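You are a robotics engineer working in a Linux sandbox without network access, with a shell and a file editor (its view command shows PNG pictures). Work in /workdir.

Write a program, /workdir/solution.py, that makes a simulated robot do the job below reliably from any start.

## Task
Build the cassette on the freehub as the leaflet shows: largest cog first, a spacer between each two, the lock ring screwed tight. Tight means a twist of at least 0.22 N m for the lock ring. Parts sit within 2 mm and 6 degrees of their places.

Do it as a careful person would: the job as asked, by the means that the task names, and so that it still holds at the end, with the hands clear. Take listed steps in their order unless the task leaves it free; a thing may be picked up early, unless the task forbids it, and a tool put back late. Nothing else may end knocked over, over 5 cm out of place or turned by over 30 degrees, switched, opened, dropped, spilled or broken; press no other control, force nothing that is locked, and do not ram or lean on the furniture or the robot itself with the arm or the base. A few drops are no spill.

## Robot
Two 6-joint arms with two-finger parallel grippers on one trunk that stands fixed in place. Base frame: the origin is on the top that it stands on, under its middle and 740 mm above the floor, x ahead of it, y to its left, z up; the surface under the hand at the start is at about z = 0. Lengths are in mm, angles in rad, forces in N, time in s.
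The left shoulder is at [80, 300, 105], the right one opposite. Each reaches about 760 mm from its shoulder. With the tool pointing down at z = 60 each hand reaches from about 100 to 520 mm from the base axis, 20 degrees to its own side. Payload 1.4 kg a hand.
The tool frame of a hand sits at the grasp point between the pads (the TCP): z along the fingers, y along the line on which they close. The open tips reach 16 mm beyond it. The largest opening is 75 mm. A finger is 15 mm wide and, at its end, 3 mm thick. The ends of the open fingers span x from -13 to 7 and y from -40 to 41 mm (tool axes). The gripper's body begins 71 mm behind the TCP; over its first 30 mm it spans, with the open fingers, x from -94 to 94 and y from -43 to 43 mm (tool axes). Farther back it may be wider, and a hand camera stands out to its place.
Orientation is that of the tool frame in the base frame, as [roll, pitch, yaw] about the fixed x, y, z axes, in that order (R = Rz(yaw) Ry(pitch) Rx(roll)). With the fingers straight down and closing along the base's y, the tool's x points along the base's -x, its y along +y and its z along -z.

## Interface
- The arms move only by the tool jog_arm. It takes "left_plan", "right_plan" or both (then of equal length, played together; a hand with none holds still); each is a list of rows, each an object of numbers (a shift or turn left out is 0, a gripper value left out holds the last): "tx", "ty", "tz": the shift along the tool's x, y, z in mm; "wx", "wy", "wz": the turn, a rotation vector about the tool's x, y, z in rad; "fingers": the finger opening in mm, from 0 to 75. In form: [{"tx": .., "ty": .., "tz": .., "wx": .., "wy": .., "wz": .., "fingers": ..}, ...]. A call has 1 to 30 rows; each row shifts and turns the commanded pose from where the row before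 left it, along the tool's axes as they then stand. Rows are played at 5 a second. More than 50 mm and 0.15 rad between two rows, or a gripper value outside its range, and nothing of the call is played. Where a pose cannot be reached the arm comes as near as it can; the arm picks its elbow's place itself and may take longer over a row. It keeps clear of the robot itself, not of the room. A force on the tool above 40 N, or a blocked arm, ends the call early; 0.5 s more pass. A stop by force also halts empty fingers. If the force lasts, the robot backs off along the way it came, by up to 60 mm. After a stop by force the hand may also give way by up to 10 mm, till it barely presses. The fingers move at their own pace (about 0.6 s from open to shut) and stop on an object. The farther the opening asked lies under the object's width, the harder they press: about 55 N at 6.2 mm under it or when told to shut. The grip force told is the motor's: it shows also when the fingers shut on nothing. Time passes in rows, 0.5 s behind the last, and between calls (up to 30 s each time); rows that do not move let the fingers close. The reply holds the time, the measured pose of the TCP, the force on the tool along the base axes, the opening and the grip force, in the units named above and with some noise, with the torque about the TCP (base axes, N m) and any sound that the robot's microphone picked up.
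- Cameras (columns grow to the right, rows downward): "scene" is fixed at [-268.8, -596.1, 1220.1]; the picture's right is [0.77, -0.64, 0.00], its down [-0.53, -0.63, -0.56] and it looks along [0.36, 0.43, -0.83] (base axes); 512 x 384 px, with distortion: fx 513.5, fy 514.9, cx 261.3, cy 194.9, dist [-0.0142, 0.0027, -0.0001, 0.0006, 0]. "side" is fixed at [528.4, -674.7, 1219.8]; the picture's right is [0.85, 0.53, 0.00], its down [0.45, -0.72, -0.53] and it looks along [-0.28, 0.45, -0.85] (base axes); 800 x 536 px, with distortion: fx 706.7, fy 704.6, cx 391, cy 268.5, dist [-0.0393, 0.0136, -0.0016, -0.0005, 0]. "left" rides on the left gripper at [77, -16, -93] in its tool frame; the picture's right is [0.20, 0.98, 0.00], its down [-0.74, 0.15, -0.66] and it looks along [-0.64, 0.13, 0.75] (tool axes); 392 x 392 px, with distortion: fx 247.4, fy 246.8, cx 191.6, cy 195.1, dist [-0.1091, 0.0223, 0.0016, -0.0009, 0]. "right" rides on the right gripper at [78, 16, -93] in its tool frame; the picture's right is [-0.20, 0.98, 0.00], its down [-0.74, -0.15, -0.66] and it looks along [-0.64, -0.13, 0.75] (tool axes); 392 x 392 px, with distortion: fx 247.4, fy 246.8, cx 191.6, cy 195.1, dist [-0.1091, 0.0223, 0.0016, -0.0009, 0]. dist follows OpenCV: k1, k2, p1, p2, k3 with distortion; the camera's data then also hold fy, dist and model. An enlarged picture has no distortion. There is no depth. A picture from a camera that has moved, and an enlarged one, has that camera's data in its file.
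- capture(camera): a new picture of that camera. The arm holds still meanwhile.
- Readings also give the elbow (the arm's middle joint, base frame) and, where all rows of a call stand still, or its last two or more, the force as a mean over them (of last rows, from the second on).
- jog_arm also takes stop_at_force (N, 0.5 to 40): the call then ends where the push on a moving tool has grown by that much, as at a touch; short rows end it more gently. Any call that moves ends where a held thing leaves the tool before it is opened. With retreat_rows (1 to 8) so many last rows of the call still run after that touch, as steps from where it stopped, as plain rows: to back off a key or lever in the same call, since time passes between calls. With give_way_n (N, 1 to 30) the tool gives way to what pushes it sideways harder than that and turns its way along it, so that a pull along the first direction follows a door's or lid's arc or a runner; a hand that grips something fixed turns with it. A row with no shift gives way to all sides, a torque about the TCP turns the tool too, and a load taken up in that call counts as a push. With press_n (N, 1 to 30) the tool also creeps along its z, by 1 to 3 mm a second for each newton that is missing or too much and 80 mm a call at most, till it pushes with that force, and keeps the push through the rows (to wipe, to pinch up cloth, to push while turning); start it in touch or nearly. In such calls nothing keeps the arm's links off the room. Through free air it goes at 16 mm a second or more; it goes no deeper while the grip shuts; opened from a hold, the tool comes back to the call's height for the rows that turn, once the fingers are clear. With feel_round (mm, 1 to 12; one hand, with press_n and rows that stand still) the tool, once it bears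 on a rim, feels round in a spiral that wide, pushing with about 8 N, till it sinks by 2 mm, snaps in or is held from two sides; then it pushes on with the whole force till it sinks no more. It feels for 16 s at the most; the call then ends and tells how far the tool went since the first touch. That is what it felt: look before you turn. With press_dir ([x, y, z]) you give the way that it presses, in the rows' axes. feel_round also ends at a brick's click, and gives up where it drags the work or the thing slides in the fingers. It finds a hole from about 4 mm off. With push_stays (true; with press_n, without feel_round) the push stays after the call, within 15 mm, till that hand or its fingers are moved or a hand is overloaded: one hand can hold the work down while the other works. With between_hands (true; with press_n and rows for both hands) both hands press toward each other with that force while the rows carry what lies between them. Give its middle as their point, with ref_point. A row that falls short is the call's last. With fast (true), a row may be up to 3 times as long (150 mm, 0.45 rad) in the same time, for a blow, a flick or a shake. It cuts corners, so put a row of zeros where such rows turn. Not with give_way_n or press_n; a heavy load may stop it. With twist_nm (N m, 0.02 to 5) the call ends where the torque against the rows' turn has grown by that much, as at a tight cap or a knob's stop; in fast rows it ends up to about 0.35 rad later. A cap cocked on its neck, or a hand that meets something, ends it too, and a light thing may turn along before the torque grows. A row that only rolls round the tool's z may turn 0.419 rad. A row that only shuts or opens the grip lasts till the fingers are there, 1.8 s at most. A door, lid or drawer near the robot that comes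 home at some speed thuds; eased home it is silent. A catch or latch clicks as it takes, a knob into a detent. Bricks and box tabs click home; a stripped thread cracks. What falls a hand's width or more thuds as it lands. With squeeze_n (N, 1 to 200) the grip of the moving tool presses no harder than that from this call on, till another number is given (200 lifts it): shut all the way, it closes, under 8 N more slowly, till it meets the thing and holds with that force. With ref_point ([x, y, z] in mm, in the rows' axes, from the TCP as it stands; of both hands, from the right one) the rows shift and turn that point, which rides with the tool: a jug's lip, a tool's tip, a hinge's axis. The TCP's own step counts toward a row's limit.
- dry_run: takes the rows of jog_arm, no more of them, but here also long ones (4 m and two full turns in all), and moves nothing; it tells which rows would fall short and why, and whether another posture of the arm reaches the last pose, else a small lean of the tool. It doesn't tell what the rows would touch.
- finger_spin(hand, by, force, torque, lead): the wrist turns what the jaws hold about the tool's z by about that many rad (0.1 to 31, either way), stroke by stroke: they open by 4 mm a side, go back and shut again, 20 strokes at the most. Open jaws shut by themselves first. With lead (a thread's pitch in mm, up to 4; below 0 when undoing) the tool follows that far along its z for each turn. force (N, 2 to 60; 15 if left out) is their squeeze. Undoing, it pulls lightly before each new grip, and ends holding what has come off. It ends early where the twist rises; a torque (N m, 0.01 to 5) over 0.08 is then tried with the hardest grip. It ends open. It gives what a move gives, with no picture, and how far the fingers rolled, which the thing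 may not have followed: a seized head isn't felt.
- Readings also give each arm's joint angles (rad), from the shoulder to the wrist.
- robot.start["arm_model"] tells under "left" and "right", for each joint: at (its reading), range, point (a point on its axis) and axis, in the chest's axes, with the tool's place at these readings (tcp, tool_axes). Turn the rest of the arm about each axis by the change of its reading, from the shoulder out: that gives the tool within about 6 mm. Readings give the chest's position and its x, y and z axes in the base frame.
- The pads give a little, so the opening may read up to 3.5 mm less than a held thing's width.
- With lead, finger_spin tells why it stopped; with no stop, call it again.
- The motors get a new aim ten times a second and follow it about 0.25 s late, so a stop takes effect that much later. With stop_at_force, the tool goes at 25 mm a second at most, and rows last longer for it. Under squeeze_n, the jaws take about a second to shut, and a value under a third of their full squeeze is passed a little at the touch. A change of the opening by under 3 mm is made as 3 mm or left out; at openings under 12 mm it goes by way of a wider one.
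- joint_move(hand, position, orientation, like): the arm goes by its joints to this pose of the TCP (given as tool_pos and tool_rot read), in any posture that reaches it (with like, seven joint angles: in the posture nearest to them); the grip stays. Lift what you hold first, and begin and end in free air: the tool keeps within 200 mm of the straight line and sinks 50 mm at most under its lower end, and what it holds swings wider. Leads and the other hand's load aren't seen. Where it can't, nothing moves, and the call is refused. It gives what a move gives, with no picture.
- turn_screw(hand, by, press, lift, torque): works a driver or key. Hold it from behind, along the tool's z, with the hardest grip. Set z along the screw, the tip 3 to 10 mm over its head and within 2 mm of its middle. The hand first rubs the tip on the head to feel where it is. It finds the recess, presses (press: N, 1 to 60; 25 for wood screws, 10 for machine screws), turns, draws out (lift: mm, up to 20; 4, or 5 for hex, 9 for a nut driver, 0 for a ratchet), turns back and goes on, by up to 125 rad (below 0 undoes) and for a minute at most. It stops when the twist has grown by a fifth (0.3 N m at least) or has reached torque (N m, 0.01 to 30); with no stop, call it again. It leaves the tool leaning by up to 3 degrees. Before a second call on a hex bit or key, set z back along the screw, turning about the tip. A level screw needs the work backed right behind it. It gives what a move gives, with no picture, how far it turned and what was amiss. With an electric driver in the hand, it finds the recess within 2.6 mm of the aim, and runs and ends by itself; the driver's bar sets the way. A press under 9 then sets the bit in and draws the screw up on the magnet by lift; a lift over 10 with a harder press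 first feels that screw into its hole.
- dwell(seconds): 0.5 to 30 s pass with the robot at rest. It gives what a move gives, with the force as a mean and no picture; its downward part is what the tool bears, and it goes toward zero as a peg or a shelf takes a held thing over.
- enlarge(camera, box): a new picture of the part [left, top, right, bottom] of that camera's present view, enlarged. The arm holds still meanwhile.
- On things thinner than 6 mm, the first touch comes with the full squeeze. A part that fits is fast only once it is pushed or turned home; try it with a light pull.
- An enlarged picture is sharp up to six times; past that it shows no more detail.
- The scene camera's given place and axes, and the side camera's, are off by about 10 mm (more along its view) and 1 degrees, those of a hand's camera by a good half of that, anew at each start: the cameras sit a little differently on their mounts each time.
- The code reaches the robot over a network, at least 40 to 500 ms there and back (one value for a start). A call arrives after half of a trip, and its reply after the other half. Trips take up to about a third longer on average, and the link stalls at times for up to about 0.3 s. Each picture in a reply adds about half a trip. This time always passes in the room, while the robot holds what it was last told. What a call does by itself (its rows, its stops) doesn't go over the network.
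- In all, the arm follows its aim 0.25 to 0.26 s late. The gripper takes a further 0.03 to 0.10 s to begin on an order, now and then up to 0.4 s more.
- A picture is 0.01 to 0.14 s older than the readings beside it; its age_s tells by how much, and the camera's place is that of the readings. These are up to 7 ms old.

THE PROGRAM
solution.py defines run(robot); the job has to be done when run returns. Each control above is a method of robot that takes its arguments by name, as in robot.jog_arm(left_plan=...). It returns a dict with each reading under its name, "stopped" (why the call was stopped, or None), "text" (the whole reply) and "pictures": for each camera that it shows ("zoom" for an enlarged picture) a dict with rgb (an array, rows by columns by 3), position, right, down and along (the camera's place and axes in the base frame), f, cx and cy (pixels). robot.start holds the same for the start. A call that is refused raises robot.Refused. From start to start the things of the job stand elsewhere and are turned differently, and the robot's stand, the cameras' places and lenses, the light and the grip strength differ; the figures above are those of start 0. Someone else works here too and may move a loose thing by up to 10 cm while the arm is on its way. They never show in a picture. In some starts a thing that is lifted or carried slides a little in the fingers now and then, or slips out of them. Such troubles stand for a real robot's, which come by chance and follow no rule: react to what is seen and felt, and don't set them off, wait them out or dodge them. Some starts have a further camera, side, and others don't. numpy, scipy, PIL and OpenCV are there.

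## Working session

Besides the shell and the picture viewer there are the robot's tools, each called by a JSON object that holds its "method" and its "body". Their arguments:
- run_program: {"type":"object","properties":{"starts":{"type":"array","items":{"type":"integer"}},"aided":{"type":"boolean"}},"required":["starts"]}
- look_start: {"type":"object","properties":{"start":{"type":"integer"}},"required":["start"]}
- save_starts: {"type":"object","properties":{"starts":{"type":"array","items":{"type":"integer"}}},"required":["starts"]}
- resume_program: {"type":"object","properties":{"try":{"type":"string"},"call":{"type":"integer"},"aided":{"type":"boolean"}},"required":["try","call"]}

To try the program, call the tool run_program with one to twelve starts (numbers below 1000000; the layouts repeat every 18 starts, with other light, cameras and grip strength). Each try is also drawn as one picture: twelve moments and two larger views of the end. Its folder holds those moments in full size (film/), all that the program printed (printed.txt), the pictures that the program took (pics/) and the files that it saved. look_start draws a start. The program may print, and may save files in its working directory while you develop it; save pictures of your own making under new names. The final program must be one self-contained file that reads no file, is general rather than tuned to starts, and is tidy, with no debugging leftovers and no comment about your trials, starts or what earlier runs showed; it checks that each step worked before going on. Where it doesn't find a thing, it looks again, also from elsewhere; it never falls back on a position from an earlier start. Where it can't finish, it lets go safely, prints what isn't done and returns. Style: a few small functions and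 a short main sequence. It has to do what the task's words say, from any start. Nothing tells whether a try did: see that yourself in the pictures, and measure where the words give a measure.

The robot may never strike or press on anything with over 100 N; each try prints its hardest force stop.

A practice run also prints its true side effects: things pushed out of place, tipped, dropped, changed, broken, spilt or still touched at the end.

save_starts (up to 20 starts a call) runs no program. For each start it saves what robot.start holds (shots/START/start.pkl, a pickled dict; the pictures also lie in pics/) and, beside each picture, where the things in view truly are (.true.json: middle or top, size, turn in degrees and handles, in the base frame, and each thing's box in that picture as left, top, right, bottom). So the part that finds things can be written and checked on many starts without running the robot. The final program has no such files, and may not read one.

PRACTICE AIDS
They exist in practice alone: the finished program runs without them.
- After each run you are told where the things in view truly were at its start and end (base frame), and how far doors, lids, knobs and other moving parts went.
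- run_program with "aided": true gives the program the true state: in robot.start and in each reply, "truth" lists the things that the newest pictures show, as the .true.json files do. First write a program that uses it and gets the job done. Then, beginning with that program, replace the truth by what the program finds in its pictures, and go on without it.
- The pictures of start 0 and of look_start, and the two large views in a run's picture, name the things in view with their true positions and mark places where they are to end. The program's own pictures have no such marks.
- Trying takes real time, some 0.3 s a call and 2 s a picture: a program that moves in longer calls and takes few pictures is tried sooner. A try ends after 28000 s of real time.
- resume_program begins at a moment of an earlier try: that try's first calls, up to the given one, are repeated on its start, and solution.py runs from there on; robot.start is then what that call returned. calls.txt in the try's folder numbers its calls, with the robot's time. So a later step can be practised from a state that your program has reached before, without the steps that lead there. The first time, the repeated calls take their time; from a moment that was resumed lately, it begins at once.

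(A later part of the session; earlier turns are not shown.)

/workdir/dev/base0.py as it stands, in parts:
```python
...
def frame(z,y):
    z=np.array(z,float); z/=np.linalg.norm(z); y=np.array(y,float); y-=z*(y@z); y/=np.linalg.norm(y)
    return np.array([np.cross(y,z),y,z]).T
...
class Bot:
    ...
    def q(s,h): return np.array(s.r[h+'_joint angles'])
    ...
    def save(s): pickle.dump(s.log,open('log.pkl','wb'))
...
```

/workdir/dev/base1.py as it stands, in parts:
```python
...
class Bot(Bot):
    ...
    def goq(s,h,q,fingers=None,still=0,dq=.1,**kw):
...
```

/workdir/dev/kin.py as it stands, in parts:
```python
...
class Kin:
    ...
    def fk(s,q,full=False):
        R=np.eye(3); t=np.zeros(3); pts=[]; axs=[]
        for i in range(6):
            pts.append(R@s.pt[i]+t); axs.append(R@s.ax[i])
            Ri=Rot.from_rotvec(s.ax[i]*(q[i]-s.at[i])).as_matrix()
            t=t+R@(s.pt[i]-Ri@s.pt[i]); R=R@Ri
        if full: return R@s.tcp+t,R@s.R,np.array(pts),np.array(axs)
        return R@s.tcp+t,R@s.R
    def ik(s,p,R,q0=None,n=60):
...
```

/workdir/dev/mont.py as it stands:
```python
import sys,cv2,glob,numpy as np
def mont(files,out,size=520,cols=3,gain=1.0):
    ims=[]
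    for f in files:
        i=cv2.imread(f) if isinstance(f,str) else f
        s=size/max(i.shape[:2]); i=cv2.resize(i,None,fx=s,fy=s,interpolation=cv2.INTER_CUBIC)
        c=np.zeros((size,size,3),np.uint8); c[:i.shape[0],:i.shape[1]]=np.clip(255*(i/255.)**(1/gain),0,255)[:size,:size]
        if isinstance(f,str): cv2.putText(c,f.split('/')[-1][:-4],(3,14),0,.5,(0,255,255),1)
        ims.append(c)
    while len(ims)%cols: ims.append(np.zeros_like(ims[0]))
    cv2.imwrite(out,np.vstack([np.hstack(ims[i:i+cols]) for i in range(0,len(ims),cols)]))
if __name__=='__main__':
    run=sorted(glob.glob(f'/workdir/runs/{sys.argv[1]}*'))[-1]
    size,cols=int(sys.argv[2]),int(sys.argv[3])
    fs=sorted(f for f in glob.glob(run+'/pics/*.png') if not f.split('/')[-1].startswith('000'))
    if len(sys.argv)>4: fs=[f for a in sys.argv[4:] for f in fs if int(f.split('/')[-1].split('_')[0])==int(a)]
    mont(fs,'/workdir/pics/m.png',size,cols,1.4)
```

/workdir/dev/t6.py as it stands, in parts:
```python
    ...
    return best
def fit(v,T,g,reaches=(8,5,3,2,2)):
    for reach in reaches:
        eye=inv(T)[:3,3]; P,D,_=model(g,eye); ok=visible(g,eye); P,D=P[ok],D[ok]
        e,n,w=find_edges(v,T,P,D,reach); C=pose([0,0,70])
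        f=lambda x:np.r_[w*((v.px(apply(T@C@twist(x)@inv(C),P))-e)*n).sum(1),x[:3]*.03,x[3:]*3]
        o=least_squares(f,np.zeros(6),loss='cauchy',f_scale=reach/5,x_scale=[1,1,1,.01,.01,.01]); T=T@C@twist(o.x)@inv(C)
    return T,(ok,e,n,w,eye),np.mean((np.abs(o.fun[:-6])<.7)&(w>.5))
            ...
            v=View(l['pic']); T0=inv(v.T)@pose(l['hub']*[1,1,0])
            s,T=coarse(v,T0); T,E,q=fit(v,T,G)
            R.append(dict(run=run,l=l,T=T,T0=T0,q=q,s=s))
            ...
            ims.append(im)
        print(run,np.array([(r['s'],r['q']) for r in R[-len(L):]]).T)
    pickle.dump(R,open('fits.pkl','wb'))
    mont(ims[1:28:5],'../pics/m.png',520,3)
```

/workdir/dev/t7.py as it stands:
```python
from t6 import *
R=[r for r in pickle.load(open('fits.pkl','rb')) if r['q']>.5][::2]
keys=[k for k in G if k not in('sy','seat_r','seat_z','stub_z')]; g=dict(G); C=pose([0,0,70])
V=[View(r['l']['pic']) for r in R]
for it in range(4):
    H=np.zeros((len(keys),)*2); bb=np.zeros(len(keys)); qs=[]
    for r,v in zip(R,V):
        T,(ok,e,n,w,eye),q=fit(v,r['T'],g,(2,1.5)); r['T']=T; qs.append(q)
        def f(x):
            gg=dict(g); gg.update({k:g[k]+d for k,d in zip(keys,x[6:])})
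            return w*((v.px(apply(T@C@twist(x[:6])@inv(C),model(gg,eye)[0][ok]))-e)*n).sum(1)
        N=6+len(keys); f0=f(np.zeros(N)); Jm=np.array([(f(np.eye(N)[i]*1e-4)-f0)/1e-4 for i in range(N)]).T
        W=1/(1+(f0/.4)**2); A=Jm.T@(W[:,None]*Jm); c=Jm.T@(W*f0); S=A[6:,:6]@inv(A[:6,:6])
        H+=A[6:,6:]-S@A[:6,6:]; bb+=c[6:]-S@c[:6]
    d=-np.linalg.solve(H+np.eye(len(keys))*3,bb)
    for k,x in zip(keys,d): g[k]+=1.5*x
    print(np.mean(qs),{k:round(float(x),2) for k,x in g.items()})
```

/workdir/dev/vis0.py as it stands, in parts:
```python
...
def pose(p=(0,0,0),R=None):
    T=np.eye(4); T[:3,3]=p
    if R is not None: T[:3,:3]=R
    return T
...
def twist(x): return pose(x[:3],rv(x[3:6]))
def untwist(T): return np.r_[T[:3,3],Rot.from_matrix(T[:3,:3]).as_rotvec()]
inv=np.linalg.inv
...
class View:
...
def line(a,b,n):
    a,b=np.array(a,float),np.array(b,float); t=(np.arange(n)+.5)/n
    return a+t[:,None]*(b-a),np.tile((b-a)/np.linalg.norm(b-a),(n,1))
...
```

View /workdir/pics/m.png

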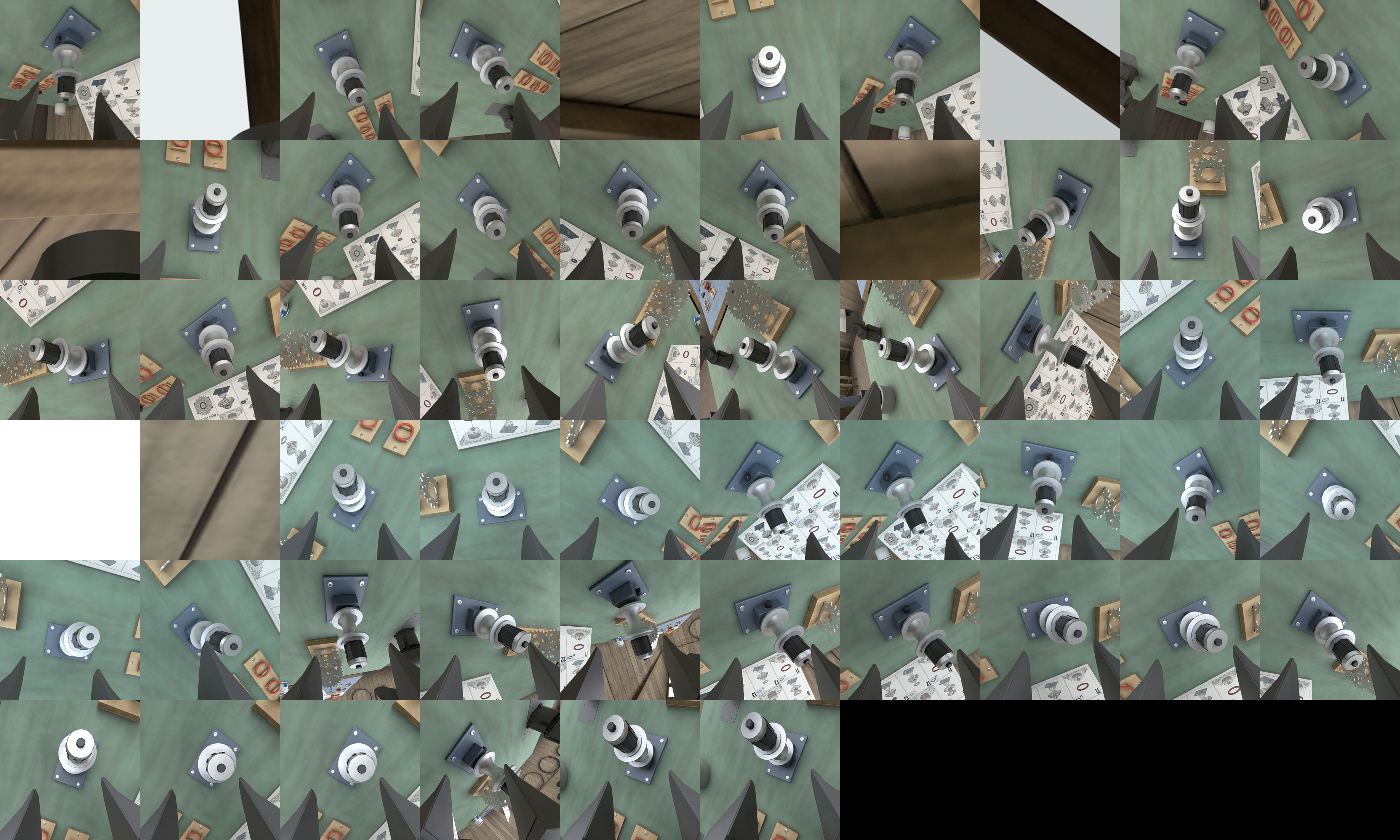

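```bash
cd /workdir/dev; sed -i "s/^            s,T=coarse(v,T0); T,E,q=fit(v,T,G)/            if T0[2,3]<0: continue\n            s,T=coarse(v,T0); T,E,q=fit(v,T,G)/; s/for r in R\[-len(L):\]\]).T)/for r in R if r['run']==run]).min(0))/; s/ims\[1:28:5\]/ims[1:28:4][:6]/" t6.py; python3 t6.py | cut -c1-200; python3 t7.py
```

```text
../runs/007_start15/log.pkl [2.64 0.36]
../runs/008_start0/log.pkl [2.4  0.45]
../runs/008_start14/log.pkl [1.9  0.34]
../runs/008_start17/log.pkl [2.42 0.23]
../runs/008_start6/log.pkl [2.54 0.4 ]
0.5843136010665343 {'stub_r': 4.6, 'stub_z': 135.0, 'tip_r': 15.11, 'tip_z': 130.4, 'thr_r': 15.89, 'thr_z': 122.18, 'fl_r': 29.06, 'fl_z': 86.17, 'fl_b': 83.35, 'seat_r': 22.0, 'seat_z': 89.0, 'lo_r': 29.17, 'lo_z': 38.96, 'lo_b': 36.04, 'px': 33.5, 'py': 53.42, 'pz': 5.09, 'sx': 26.02, 'sy': 45.0, 'sz': 6.44, 'sr': 4.14, 'stub_b': 130.74}
0.671600914219424 {'stub_r': 4.65, 'stub_z': 135.0, 'tip_r': 15.07, 'tip_z': 130.48, 'thr_r': 15.94, 'thr_z': 122.4, 'fl_r': 29.09, 'fl_z': 86.14, 'fl_b': 83.5, 'seat_r': 22.0, 'seat_z': 89.0, 'lo_r': 29.22, 'lo_z': 39.11, 'lo_b': 36.28, 'px': 33.98, 'py': 53.73, 'pz': 4.4, 'sx': 26.09, 'sy': 45.0, 'sz': 5.91, 'sr': 3.99, 'stub_b': 130.84}
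0.7137152244087381 {'stub_r': 4.64, 'stub_z': 135.0, 'tip_r': 15.03, 'tip_z': 130.46, 'thr_r': 15.93, 'thr_z': 122.49, 'fl_r': 29.07, 'fl_z': 86.08, 'fl_b': 83.63, 'seat_r': 22.0, 'seat_z': 89.0, 'lo_r': 29.18, 'lo_z': 39.09, 'lo_b': 36.4, 'px': 34.42, 'py': 53.89, 'pz': 3.8, 'sx': 26.14, 'sy': 45.0, 'sz': 5.36, 'sr': 3.9, 'stub_b': 130.87}
0.7595778253014881 {'stub_r': 4.63, 'stub_z': 135.0, 'tip_r': 15.03, 'tip_z': 130.44, 'thr_r': 15.92, 'thr_z': 122.55, 'fl_r': 29.06, 'fl_z': 86.05, 'fl_b': 83.73, 'seat_r': 22.0, 'seat_z': 89.0, 'lo_r': 29.13, 'lo_z': 39.1, 'lo_b': 36.43, 'px': 34.66, 'py': 53.95, 'pz': 3.45, 'sx': 26.19, 'sy': 45.0, 'sz': 5.02, 'sr': 3.86, 'stub_b': 130.9}
```

View /workdir/pics/m.png

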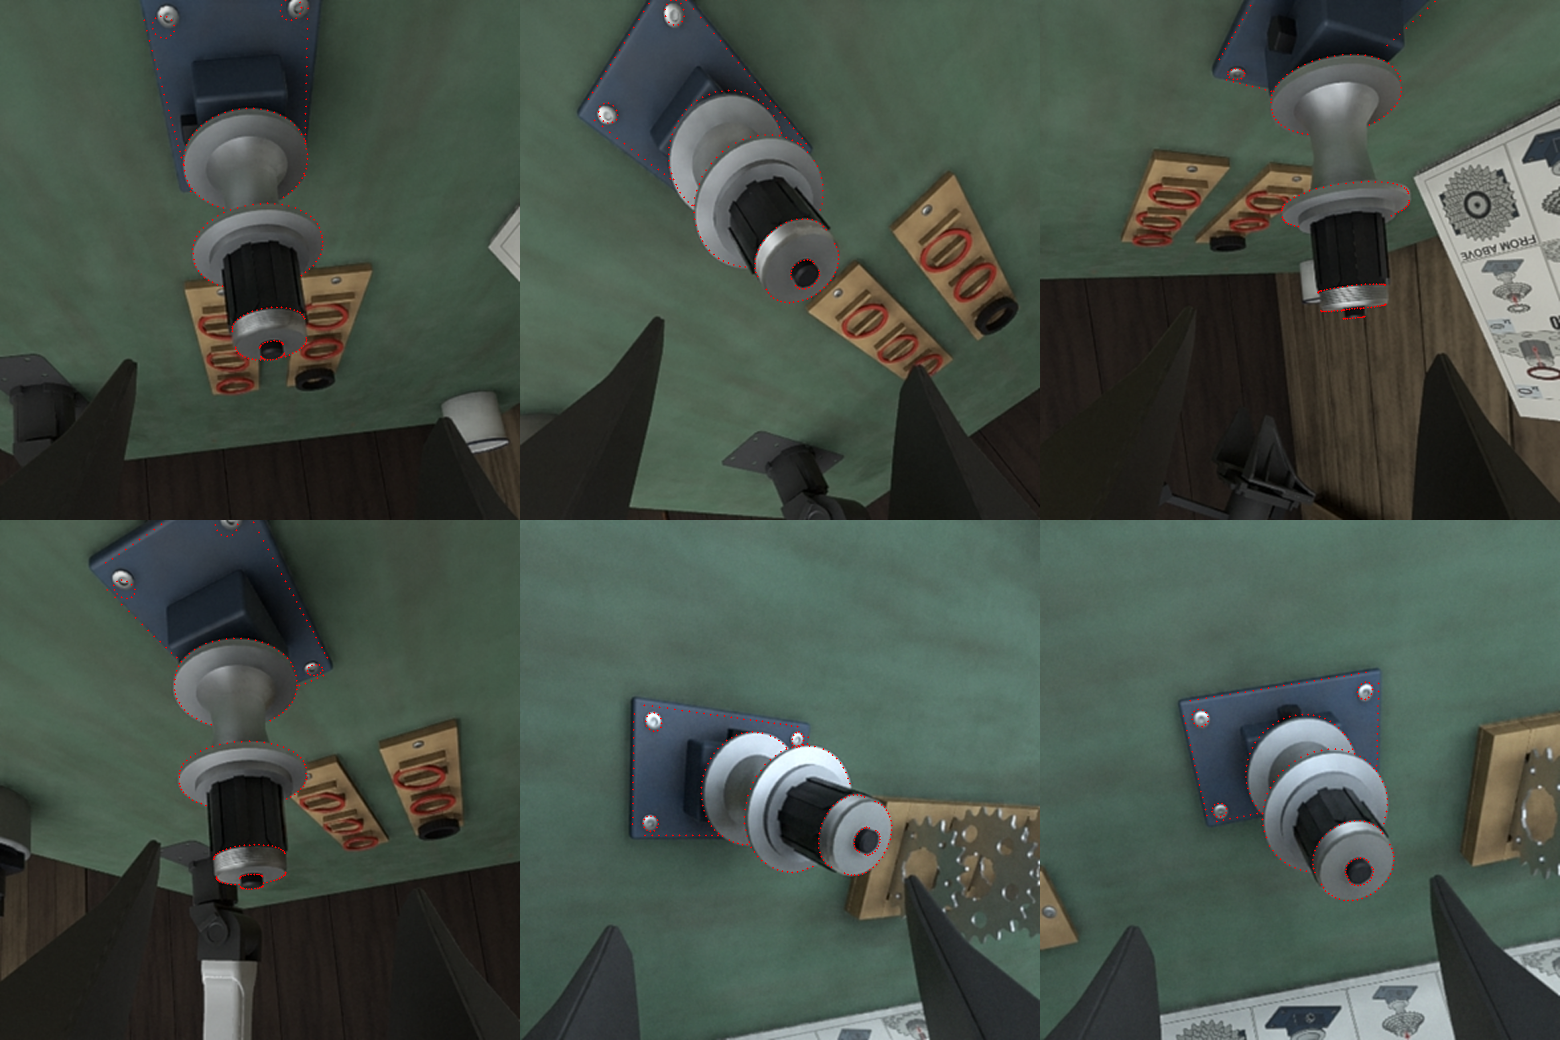

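```bash
cd /workdir/dev; python3 - <<'E'
import re
s=open('t6.py').read()
s=re.sub(r"G=dict\(.*\)\n","G=dict(stub_r=4.65,stub_z=135,tip_r=15.05,tip_z=130.45,thr_r=15.9,thr_z=122.55,fl_r=29.05,fl_z=86.05,fl_b=83.7,seat_r=22,seat_z=89,lo_r=29.1,lo_z=39.1,lo_b=36.5,px=35,py=54.5,pz=3.5,pb=-2,sx=26.2,sy=45,sz=5,sr=3.9,stub_b=130.9)\n",s)
s=s.replace("else 0;","else g['pb'];")
open('t6.py','w').write(s)
E
sed -i 's/for it in range(4)/for it in range(8)/; s/^    print(np.mean(qs)/    if it>5: print(np.mean(qs)/' t7.py; python3 t6.py; python3 t7.py
```

```text
../runs/007_start15/log.pkl [2.64 0.54]
../runs/008_start0/log.pkl [2.4  0.45]
../runs/008_start14/log.pkl [1.9  0.35]
../runs/008_start17/log.pkl [2.42 0.25]
../runs/008_start6/log.pkl [2.54 0.45]
0.7943714820669925 {'stub_r': 4.7, 'stub_z': 135.0, 'tip_r': 14.98, 'tip_z': 130.79, 'thr_r': 15.95, 'thr_z': 122.71, 'fl_r': 28.98, 'fl_z': 86.83, 'fl_b': 84.35, 'seat_r': 22.0, 'seat_z': 89.0, 'lo_r': 28.91, 'lo_z': 40.77, 'lo_b': 38.09, 'px': 34.45, 'py': 53.53, 'pz': 5.9, 'pb': -0.39, 'sx': 26.13, 'sy': 45.0, 'sz': 6.77, 'sr': 3.75, 'stub_b': 131.11}
0.7960925403622138 {'stub_r': 4.7, 'stub_z': 135.0, 'tip_r': 14.98, 'tip_z': 130.79, 'thr_r': 15.94, 'thr_z': 122.71, 'fl_r': 28.97, 'fl_z': 86.83, 'fl_b': 84.37, 'seat_r': 22.0, 'seat_z': 89.0, 'lo_r': 28.9, 'lo_z': 40.8, 'lo_b': 38.11, 'px': 34.45, 'py': 53.52, 'pz': 5.91, 'pb': -0.33, 'sx': 26.14, 'sy': 45.0, 'sz': 6.75, 'sr': 3.75, 'stub_b': 131.11}
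```

```bash
cd /workdir/dev; python3 - <<'E'
import re
s=open('t6.py').read()
s=re.sub(r"G=dict\(.*\)\n","G=dict(stub_r=4.7,stub_z=135.7,tip_r=15.02,tip_z=131.5,thr_r=16,thr_z=123.4,fl_r=29.05,fl_z=87.4,fl_b=84.95,seat_r=22,seat_z=90,lo_r=29,lo_z=41.25,lo_b=38.55,px=34.55,py=53.7,pz=6.25,pb=0,sx=26.2,sy=45.13,sz=7.1,sr=3.75,stub_b=131.8)\n",s)
s=s.replace("reaches=(8,5,3,2,2)","reaches=(10,8,5,3,2,2)")
open('t6.py','w').write(s)
E
python3 t6.py
cat > t8.py <<'E'
from t6 import *
from kin import Kin,J
R=[r for r in pickle.load(open('fits.pkl','rb')) if r['q']>.66]
def tool(r,h): return pose(r[h+'_tool_pos'],Rot.from_euler('xyz',r[h+'_tool_rot']).as_matrix())
def grav(K,q):
    p,Rm,pts,axs=K.fk(q,True)
    ms=[(1.3,(pts[1]+pts[2])/2,1),(1.0,(pts[2]+pts[3])/2,2),(.45,(pts[3]+pts[4])/2,3),(.4,pts[5],4),(.7,p+Rm@[-38,0,-95],5)]
    return np.array([sum(axs[i]@np.cross((c-pts[i])/1e3,[0,0,-9.81*m]) for m,c,k in ms if k>=i) for i in range(6)])
data={}
for run in sorted({r['run'] for r in R}):
    st=pickle.load(open('../shots/%s/start.pkl'%run.split('start')[1].split('/')[0],'rb'))
    for h in('left','right'):
        K=Kin(st['arm_model'][h]); D=[]; prev=None
        for r in R:
            if r['run']!=run or r['l']['cam']!=h: continue
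            rd=r['l']['r']; q=np.array(rd[h+'_joint angles'])[J]; Tt=tool(rd,h); Tc=View(r['l']['pic']).T
            D.append(dict(q=q,Tt=Tt,M=inv(Tt)@Tc,Tc=pose(r['l']['hub']*[1,1,0])@inv(r['T']),g=grav(K,q),fkerr=untwist(inv(pose(*K.fk(q)))@Tt)))
        data[run,h]=(K,D)
pickle.dump(data,open('arm.pkl','wb'))
def res(K,d,x,mode):
    dq=x[:6].copy()
    if 'g' in mode: dq+=x[12:18]*d['g']
    if 'b' in mode: dq+=x[18:24]*np.tanh(d['g']/.05)
    Tm=pose(*K.fk(d['q']+dq))@inv(pose(*K.fk(d['q'])))@d['Tt']@twist(x[6:12])@d['M']
    Tt=Tm@inv(d['M']); E=untwist(inv(Tt)@d['Tc']@inv(d['M']))
    return np.r_[E[:3],np.degrees(E[3:])]
if __name__=='__main__':
  for (run,h),(K,D) in data.items():
    print(run[8:-8],h,len(D),'fk',np.abs([d['fkerr'] for d in D]).max(0)[:3])
    for mode in('','g','gb'):
        f=lambda x:np.r_[np.concatenate([res(K,d,x,mode)*[1,1,1,3,3,3] for d in D]),x[:6]*10,x[6:9]*.05,x[9:12]*20,x[12:]*10]
        o=least_squares(f,np.zeros(24),loss='soft_l1',x_scale=[.01]*6+[1]*3+[.01]*15); E=np.array([res(K,d,o.x,mode) for d in D])
        print('  %2s rms'%mode,np.sqrt((E**2).mean(0)),'off',np.degrees(o.x[:6]).round(1),'mount',o.x[6:9].round(1),np.degrees(o.x[9:12]).round(1),*(['k',np.degrees(o.x[13:18]).round(2)] if mode else []),*(['b',np.degrees(o.x[19:24]).round(1)] if 'b' in mode else []))
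E
python3 t8.py
```

```text
../runs/007_start15/log.pkl [2.64 0.52]
../runs/008_start0/log.pkl [2.4  0.43]
../runs/008_start14/log.pkl [1.9  0.53]
../runs/008_start17/log.pkl [2.42 0.27]
../runs/008_start6/log.pkl [2.54 0.41]
007_start15 left 12 fk [0.44 0.39 0.36]
     rms [0.8  0.57 1.32 0.33 0.28 0.2 ] off [ 0.1  0.1  0.1 -0.2 -0.  -2.4] mount [ 1.8 -3.7 -7.2] [ 0.3 -0.2  0.6]
   g rms [0.74 0.67 1.37 0.31 0.18 0.19] off [ 0.2 -0.4 -2.   0.1 -0.  -2.4] mount [ 1.7 -3.7 -5.5] [ 0.3 -0.2  0.5] k [ 0.08  0.33  0.27  0.83 -3.34]
  gb rms [0.76 0.65 1.37 0.31 0.17 0.17] off [ 0.2 -0.2 -1.  -0.1 -0.  -2.5] mount [ 1.7 -3.7 -5.4] [ 0.3 -0.2  0.5] k [0.08 0.32 0.31 0.31 0.  ] b [-0.2 -1.   0.1  0.1 -0.5]
007_start15 right 11 fk [0.64 0.39 0.44]
     rms [2.13 1.73 0.74 0.43 0.69 0.15] off [-2.7  1.  -1.   3.5 -2.3 -0.2] mount [-8.3  2.5  4.9] [ 0.4  0.8 -0.2]
   g rms [1.65 1.51 0.66 0.37 0.51 0.28] off [-2.7 -0.2 -9.6  4.1 -2.3 -0.1] mount [-8.1  2.5  7.4] [ 0.2  1.  -0.2] k [ 0.17  1.5  -0.21  1.5  -2.63]
  gb rms [1.62 1.63 0.65 0.36 0.48 0.18] off [-2.7 -0.3 -5.4  4.3 -2.3 -0.2] mount [-8.2  2.6  7.8] [ 0.2  1.1 -0.2] k [ 0.21  1.73 -0.02  1.98 -0.07] b [-0.3 -5.4 -0.3 -0.1 -0.5]
008_start0 left 8 fk [0.24 0.42 0.43]
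     rms [1.09 0.34 1.68 0.29 0.35 0.26] off [ 0.3  0.3 -0.   0.5  0.9 -0.4] mount [  6.4   0.2 -11.8] [ 0.3 -0.2  0.2]
   g rms [0.35 0.39 1.04 0.25 0.18 0.26] off [ 0.2 -1.5 -7.1  1.4  0.8 -0.4] mount [ 5.6  0.1 -9.7] [ 0.1 -0.2  0.1] k [ 0.3   1.18 -0.34  1.08 -0.65]
  gb rms [0.32 0.39 0.99 0.26 0.17 0.26] off [ 0.2 -0.8 -4.   0.7  0.8 -0.4] mount [ 5.7  0.1 -9.6] [ 0.1 -0.1  0.1] k [ 0.32  1.33 -0.54  1.61 -0.06] b [-0.8 -4.   0.7 -0.1 -0.2]
008_start0 right 12 fk [0.43 0.65 0.46]
     rms [1.   1.15 0.86 0.34 0.51 0.33] off [-1.1  0.4 -0.8  1.9 -1.4 -3.4] mount [ 0.4 -0.   1.1] [ 0.  -0.2 -0.8]
   g rms [0.81 1.08 0.68 0.21 0.25 0.23] off [-0.9  0.4 -3.8  2.1 -1.2 -3.2] mount [ 0.6 -0.6  1.4] [ 0.   0.1 -0.8] k [ 0.    0.55  0.11  1.06 -1.48]
  gb rms [0.73 1.04 0.73 0.22 0.24 0.24] off [-1.   0.4 -2.   2.1 -1.2 -3.2] mount [ 0.5 -0.5  1.5] [ 0.   0.1 -0.7] k [ 0.02  0.56  0.36  0.81 -0.02] b [-0.  -2.  -0.1  0.1 -0.2]
008_start14 left 10 fk [0.23 0.62 0.39]
     rms [0.96 1.52 2.69 0.41 0.26 0.22] off [ 0.   1.3 -2.1  2.9  0.8 -2.4] mount [ 6.4 -4.4  3.2] [0.3 0.4 0.8]
   g rms [0.99 1.27 1.67 0.55 0.17 0.26] off [ 0.   1.5 -8.3  2.7  0.7 -2.5] mount [ 6.6 -4.7  3.4] [0.5 0.4 0.8] k [-0.13  1.16  0.05 -0.46  0.46]
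  gb rms [0.84 1.38 1.86 0.33 0.14 0.2 ] off [ 0.1  1.3 -5.2  0.8  0.8 -2.2] mount [ 6.5 -5.1  2.9] [0.1 0.3 0.7] k [-0.21  1.57 -0.52 -0.69 -0.05] b [ 0.8 -5.2  2.2  0.  -0.7]
008_start14 right 10 fk [0.36 0.7  0.75]
     rms [1.58 1.64 1.41 0.28 0.45 0.23] off [-1.5  1.1 -1.1  3.1 -1.3 -3. ] mount [-3.1 -1.8 10.7] [-0.3 -0.1 -0.6]
   g rms [1.74 1.04 1.54 0.15 0.45 0.26] off [-1.2  1.9 -0.9  2.2 -0.9 -2.7] mount [-4.5 -3.   8.2] [-0.3 -0.1 -0.5] k [-0.07  0.01  1.13 -1.29  1.94]
  gb rms [1.78 0.95 1.57 0.14 0.46 0.23] off [-1.1  1.  -0.3  2.  -0.4 -2.6] mount [-4.6 -3.1  7.5] [-0.3 -0.1 -0.4] k [-0.08  0.01  0.61 -1.58  0.07] b [ 1.  -0.3  0.2 -0.4  0.6]
008_start17 left 7 fk [0.56 0.26 0.61]
     rms [3.88 3.23 4.13 0.38 0.33 0.16] off [-1.3  2.8 -3.4  4.6  1.   1. ] mount [-9.2  1.  18.1] [ 0.2  0.2 -0.1]
   g rms [3.2  1.67 2.87 0.68 0.22 0.1 ] off [ -1.4   3.  -15.2   5.3   1.1   1. ] mount [-8.7 -0.1 19.4] [ 0.4  0.3 -0.1] k [-0.01  2.07 -0.58  0.25  0.21]
  gb rms [1.9  1.47 2.05 0.52 0.42 0.18] off [ -1.4   2.8 -13.2   6.1   1.1   0.9] mount [-8.8  0.1 20.9] [-0.   0.4 -0.1] k [ 0.49  4.14 -2.4   0.73  0.15] b [ -1.9 -13.2   0.2  -0.1  -0. ]
008_start17 right 12 fk [0.81 0.35 0.35]
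     rms [2.46 1.49 1.25 0.27 0.55 0.13] off [-0.1  1.1 -1.   1.6  1.9 -1.5] mount [-4.7  1.3 -5.8] [ 0.7 -0.2 -0.5]
   g rms [2.23 0.85 1.14 0.3  0.61 0.16] off [-0.1  1.  -6.3  2.2  1.9 -1.5] mount [-4.6  1.5 -3.4] [ 0.6 -0.2 -0.4] k [ 0.03  0.81 -0.01  0.32 -0.38]
  gb rms [2.22 0.84 1.17 0.3  0.6  0.16] off [-0.1  0.5 -3.4  1.   1.9 -1.5] mount [-4.6  1.5 -3.3] [ 0.6 -0.2 -0.4] k [ 0.04  0.9  -0.13  0.58  0.02] b [ 0.5 -3.4  1.4 -0.1 -0.1]
008_start6 left 8 fk [0.37 0.5  0.57]
     rms [1.25 5.16 3.53 1.7  1.45 0.59] off [ 3.5 -3.5  5.9 -8.9 -0.9  3.2] mount [ -0.9  -3.  -14.3] [ 0.8 -0.3 -0.5]
   g rms [3.04 1.96 4.49 1.05 1.42 0.67] off [  3.3   0.3  38.9 -10.7  -0.6   3.3] mount [ -1.7  -4.8 -16.1] [ 1.4 -0.7 -0.6] k [-0.88 -6.06  3.36 -1.56  1.01]
  gb rms [3.14 1.95 4.47 1.07 1.4  0.64] off [  3.3   0.2  19.4 -10.3  -0.6   3.3] mount [ -1.7  -5.  -16.3] [ 1.5 -0.7 -0.6] k [-0.89 -6.05  3.35 -0.97  0.19] b [ 0.2 19.4 -0.3 -0.2  0.3]
008_start6 right 12 fk [0.54 0.41 0.5 ]
     rms [2.48 1.26 0.65 0.41 0.62 0.21] off [-1.7  1.  -1.1  2.9 -0.6  1.4] mount [-1.7  6.4  4.1] [ 0.2 -0.1  0.1]
   g rms [2.37 1.29 0.52 0.39 0.65 0.18] off [-1.7  0.8 -2.1  2.8 -0.7  1.3] mount [-1.5  6.4  5.4] [0.1 0.1 0.2] k [0.02 0.12 0.84 0.81 0.34]
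  gb rms [2.38 1.29 0.53 0.39 0.65 0.18] off [-1.7  0.4 -1.2  1.4 -0.7  1.3] mount [-1.6  6.4  5.5] [0.2 0.  0.2] k [ 0.03  0.17  0.76  0.98 -0.08] b [ 0.4 -1.2  1.4 -0.1  0.1]
```

```bash
cd /workdir
python3 - <<'E'
import pickle,glob,sys,numpy as np
sys.path.insert(0,'dev')
from mont import mont
L=pickle.load(open(f'runs/007_start15/log.pkl','rb'))
F=[l for l in L if l['tag']=='finger' and l['box'] is not None]
print([l['r'][l['cam']+'_gripper_width'] for l in F])
mont([l['pic']['rgb'][:,:,::-1] for l in F],'pics/m.png',392,4,1.6)
E
```

```text
[75.0, 49.9, 25.1, 0.0, 75.0, 49.9, 25.1, 0.0]
```

View /workdir/pics/m.png

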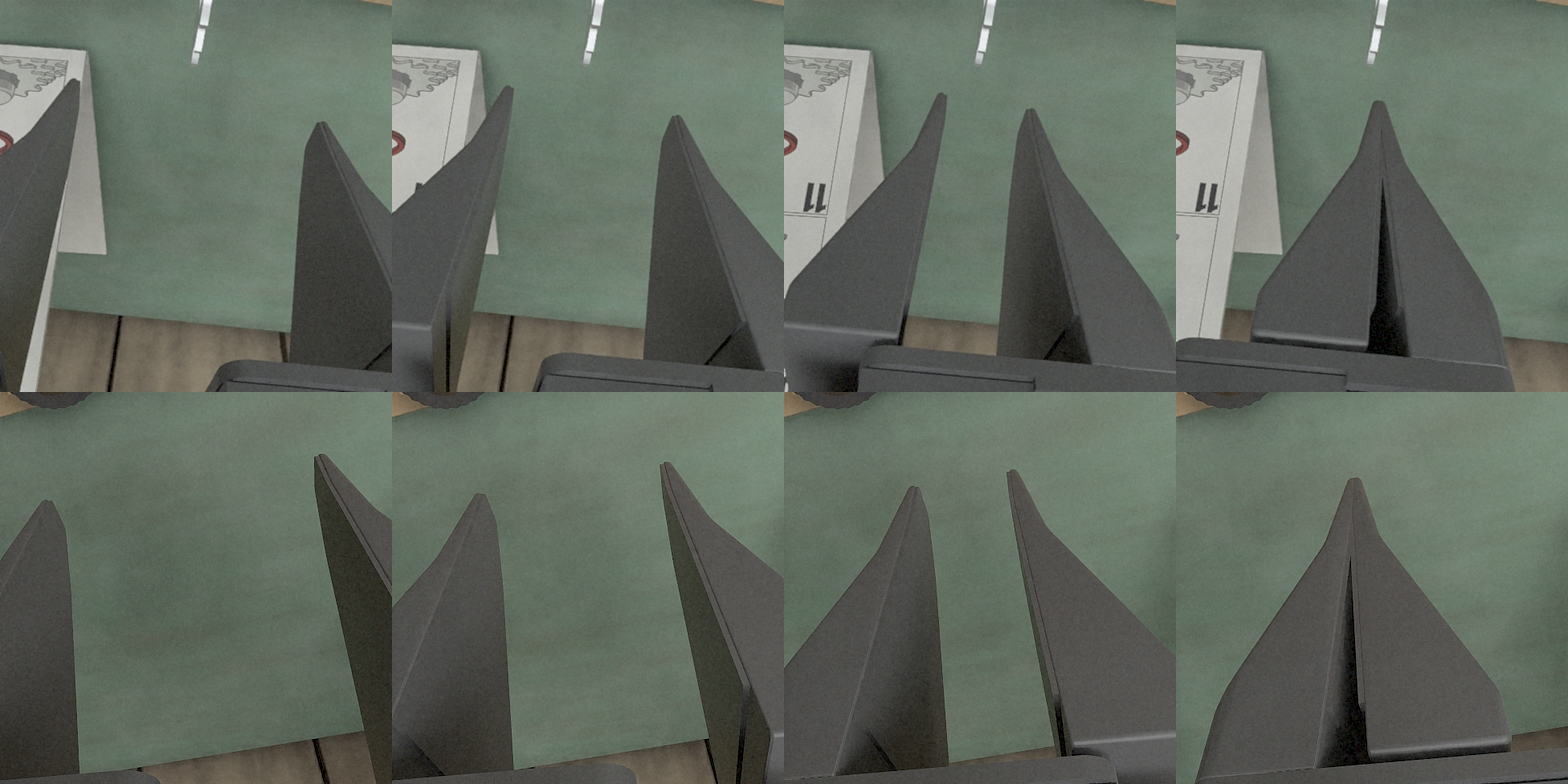

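```bash
cd /workdir/dev; cat > e6.py <<'E'
def run(robot):
    b=Bot(robot); b.quiet=True; h='right'; K=b.K[h]
    b.goq(h,np.array([0,-.15,1.5,1.2,1.57,0]))
    R=frame([0.17,.98,0],[0,0,1]); q0,e=K.ik(np.array([300,-120,150.]),R,[.3,.2,2.4,-1.2,.5,1.5]); print(q0,e)
    b.goq(h,q0+[0,-.3,0,0,0,0]); b.goq(h,q0,still=2)
    out=[]
    def step(d,**kw):
        b.goq(h,q0+d,**kw); q,_=K.ik(*b.pose(h),b.q(h)[J]); out.append(np.r_[d*np.ones(6),q-q0,b.r[h+'_contact_force'],b.r['clock']])
    for d in list(range(0,40,3))+list(range(40,-40,-3))+list(range(-40,1,3)): step(d*1e-3)
    for k in range(3): step(0.)
    for d in (30,-30,60,0,10,20,0,-10): step(d*1e-3); step(d*1e-3)
    np.save('fr.npy',out)
E
cat base0.py kin.py base1.py e6.py > ../solution.py; cat > t9.py <<'E'
import numpy as np,glob,matplotlib; matplotlib.use('Agg'); import matplotlib.pyplot as plt
fs=sorted(glob.glob('../runs/*/fr.npy'))[-2:]
fig,ax=plt.subplots(4,6,figsize=(16,10))
for k,f in enumerate(fs):
    a=np.load(f)
    for j in range(6):
        ax[2*k,j].plot(a[:55,j]*1e3,a[:55,6+j]*1e3,'.-'); ax[2*k,j].grid(); ax[2*k+1,j].plot((a[:,6+j]-a[:,j])*1e3,'.-'); ax[2*k+1,j].grid()
plt.tight_layout(); plt.savefig('../pics/m.png',dpi=90)
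E
python3 -c "import matplotlib; print(matplotlib.__version__)"
```

```text
Traceback (most recent call last):
  File "<string>", line 1, in <module>
    import matplotlib; print(matplotlib.__version__)
    ^^^^^^^^^^^^^^^^^
ModuleNotFoundError: No module named 'matplotlib'
```

{"method": "run_program", "body": {"starts": [15,6]}}

```text
start 15: the program ran to its end; ended at 68 s after 77 calls; force stops 0; side effects: none; picture: runs/009_start15/film.png
truly, at the start (base frame, mm): twenty-eight tooth cog middle [340.0, 293.0, 65.0], turned 90.0 degrees; cog spacer middle [273.0, -210.0, 14.0], turned -94.0 degrees; twenty-four tooth cog middle [340.0, 193.0, 57.0], turned 90.0 degrees; cog spacer middle [270.0, -275.0, 17.0], turned -90.0 degrees; twenty-one tooth cog middle [340.0, 393.0, 50.0], turned 90.0 degrees; cog spacer middle [270.0, -350.0, 17.0], turned -90.0 degrees; eighteen tooth cog middle [339.0, 145.0, 44.0], turned 0.0 degrees; cog spacer middle [360.0, -201.0, 17.0], turned -87.0 degrees; sixteen tooth cog middle [339.0, 245.0, 40.0], turned 0.0 degrees; cog spacer middle [357.0, -275.0, 17.0], turned -89.0 degrees; fourteen tooth cog middle [338.0, 345.0, 36.0], turned 0.0 degrees; lock ring middle [366.0, -341.0, 18.0], turned -92.0 degrees; leaflet middle [557.0, 37.0, 133.0], turned -85.0 degrees; enamel mug middle [630.0, -580.0, 40.0], turned -76.0 degrees; small enamel tin middle [630.0, 580.0, 36.0], turned -110.0 degrees
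truly, at the end (base frame, mm): twenty-eight tooth cog middle [340.0, 293.0, 65.0], turned 90.0 degrees; cog spacer middle [273.0, -210.0, 14.0], turned -94.0 degrees; twenty-four tooth cog middle [340.0, 193.0, 57.0], turned 90.0 degrees; cog spacer middle [270.0, -275.0, 17.0], turned -90.0 degrees; twenty-one tooth cog middle [340.0, 393.0, 50.0], turned 90.0 degrees; cog spacer middle [270.0, -350.0, 17.0], turned -90.0 degrees; eighteen tooth cog middle [339.0, 145.0, 44.0], turned 0.0 degrees; cog spacer middle [360.0, -201.0, 17.0], turned -87.0 degrees; sixteen tooth cog middle [339.0, 245.0, 40.0], turned 0.0 degrees; cog spacer middle [357.0, -275.0, 17.0], turned -89.0 degrees; fourteen tooth cog middle [338.0, 345.0, 36.0], turned 0.0 degrees; lock ring middle [366.0, -341.0, 18.0], turned -92.0 degrees; leaflet middle [557.0, 37.0, 133.0], turned -85.0 degrees; small enamel tin middle [630.0, 580.0, 36.0], turned -110.0 degrees
[ 0.03  0.12  2.72 -1.28  0.21  1.57] 0.0018291586945029914

start 6: the program ran to its end; ended at 101 s after 77 calls; force stops 0; side effects: none; picture: runs/009_start6/film.png
truly, at the start (base frame, mm): twenty-eight tooth cog middle [340.0, 343.0, 65.0], turned 90.0 degrees; cog spacer middle [267.0, -161.0, 14.0], turned -94.0 degrees; twenty-four tooth cog middle [340.0, 243.0, 57.0], turned 90.0 degrees; cog spacer middle [266.0, -235.0, 14.0], turned -86.0 degrees; twenty-one tooth cog middle [340.0, 443.0, 50.0], turned 90.0 degrees; cog spacer middle [270.0, -300.0, 17.0], turned -90.0 degrees; eighteen tooth cog middle [339.0, 195.0, 44.0], turned 0.0 degrees; cog spacer middle [354.0, -161.0, 14.0], turned -90.0 degrees; sixteen tooth cog middle [339.0, 295.0, 40.0], turned 0.0 degrees; cog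 spacer middle [360.0, -225.0, 17.0], turned -90.0 degrees; fourteen tooth cog middle [338.0, 395.0, 36.0], turned 0.0 degrees; lock ring middle [360.0, -300.0, 20.0], turned -90.0 degrees; leaflet middle [584.0, 112.0, 133.0], turned -93.0 degrees; enamel mug middle [630.0, -530.0, 40.0], turned -76.0 degrees; small enamel tin middle [630.0, 630.0, 36.0], turned -110.0 degrees
truly, at the end (base frame, mm): twenty-eight tooth cog middle [340.0, 343.0, 65.0], turned 90.0 degrees; cog spacer middle [267.0, -161.0, 14.0], turned -94.0 degrees; twenty-four tooth cog middle [340.0, 243.0, 57.0], turned 90.0 degrees; cog spacer middle [266.0, -235.0, 14.0], turned -86.0 degrees; twenty-one tooth cog middle [340.0, 443.0, 50.0], turned 90.0 degrees; cog spacer middle [270.0, -300.0, 17.0], turned -90.0 degrees; eighteen tooth cog middle [339.0, 195.0, 44.0], turned 0.0 degrees; cog spacer middle [354.0, -161.0, 14.0], turned -90.0 degrees; sixteen tooth cog middle [339.0, 295.0, 40.0], turned 0.0 degrees; cog spacer middle [360.0, -225.0, 17.0], turned -90.0 degrees; fourteen tooth cog middle [338.0, 395.0, 36.0], turned 0.0 degrees; leaflet middle [584.0, 112.0, 133.0], turned -93.0 degrees; small enamel tin middle [630.0, 630.0, 36.0], turned -110.0 degrees
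[ 0.03  0.12  2.72 -1.28  0.21  1.57] 0.0018223074654691392
```

```bash
cd /workdir/dev; python3 t9.py
```

```text
Traceback (most recent call last):
  File "/workdir/dev/t9.py", line 1, in <module>
    import numpy as np,glob,matplotlib; matplotlib.use('Agg'); import matplotlib.pyplot as plt
    ^^^^^^^^^^^^^^^^^^^^^^^^^^^^^^^^^^
ModuleNotFoundError: No module named 'matplotlib'
```

View /workdir/pics/m.png

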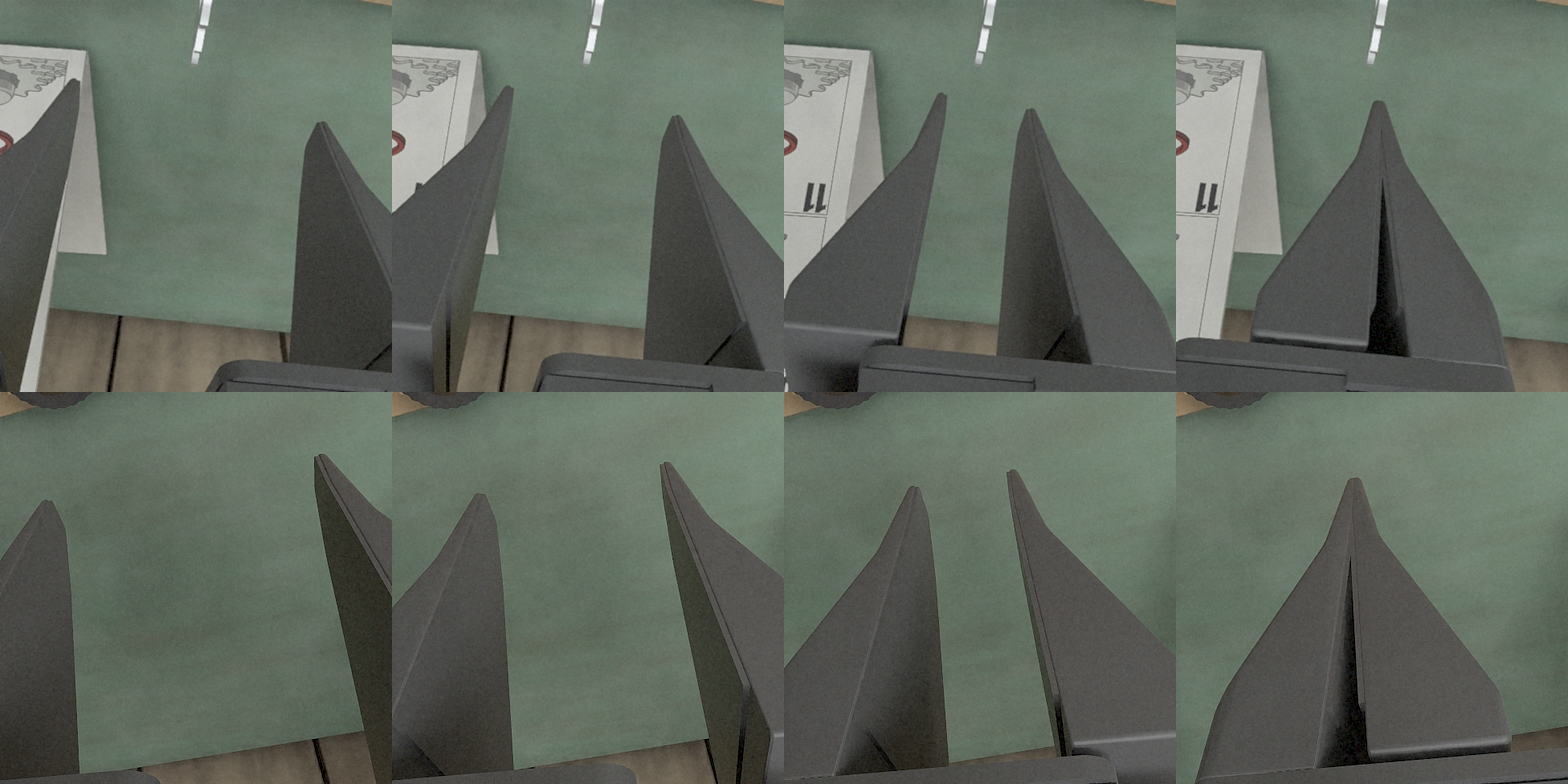

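```bash
cd /workdir/dev; cat > t9.py <<'E'
import numpy as np,glob,cv2
fs=sorted(glob.glob('../runs/*/fr.npy'))[-2:]
im=np.full((6*130,1400,3),255,np.uint8)
for k,f in enumerate(fs):
    a=np.load(f)
    for j in range(6):
        y0=65+130*j; x=(k*700+10+np.arange(len(a))*9)
        for g in(-10,0,10): cv2.line(im,(k*700,y0+g*1),(k*700+690,y0+g*1),(220,220,220))
        for v,c in((a[:,j],(0,0,255)),(a[:,6+j],(255,0,0))):
            P=np.c_[x,y0-v*1e3].astype(np.int32); cv2.polylines(im,[P],False,c)
    print(f); print(((a[[10,11,12,13,30,31,32,33,34,35,36,37],6:12]-a[[10,11,12,13,30,31,32,33,34,35,36,37],:6])*1e3).round(1).T)
cv2.imwrite('../pics/m.png',im)
E
python3 t9.py
```

```text
../runs/009_start15/fr.npy
[[ -3.3  -6.   -9.   -6.6   5.    4.6   4.3   2.2   2.3   1.7   4.7   4.4]
 [ -6.5  -2.4  -2.6  -8.8  16.   17.3   3.1   3.9   6.8   8.3   9.7  13.7]
 [-10.1 -12.7  -3.9  -8.7  11.7  10.3   5.5   3.8   6.    5.3   8.2  10.7]
 [  2.8   1.1  -5.3  12.9 -12.6 -18.7  24.5  18.3  11.8   7.6   1.5  -7. ]
 [ -8.5 -11.3  -9.8 -10.8   9.9   5.4   7.1   4.8   6.9   2.1   4.9   7.5]
 [-11.2 -12.8  -9.6 -16.3   9.7  10.7 -14.3 -10.6  -7.2  -3.   -1.3   5.3]]
../runs/009_start6/fr.npy
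[[ -4.6  -7.   -7.4  -8.6   3.7   6.6   5.7   5.    4.5   4.6   6.3   5.1]
 [ -6.6  -5.   -2.2  -0.8  -1.6   4.4   6.7   6.9  10.3  12.2  17.   17.3]
 [ -5.6  -4.6  -4.5  -3.8   6.9   7.9  10.4   9.8  12.5  12.8   6.3   6.4]
 [  6.    2.8  -1.6 -17.3  29.7 -32.9 -29.8 -21.  -19.  -12.5 -20.5 -14. ]
 [ -5.   -7.7  -8.5 -10.7   3.6   7.2   6.3   7.6   7.1   9.1   3.7   2.3]
 [ -6.6  -5.7  -4.    4.5 -11.8  17.6  20.6  20.2  23.2  20.5  25.   21. ]]
```

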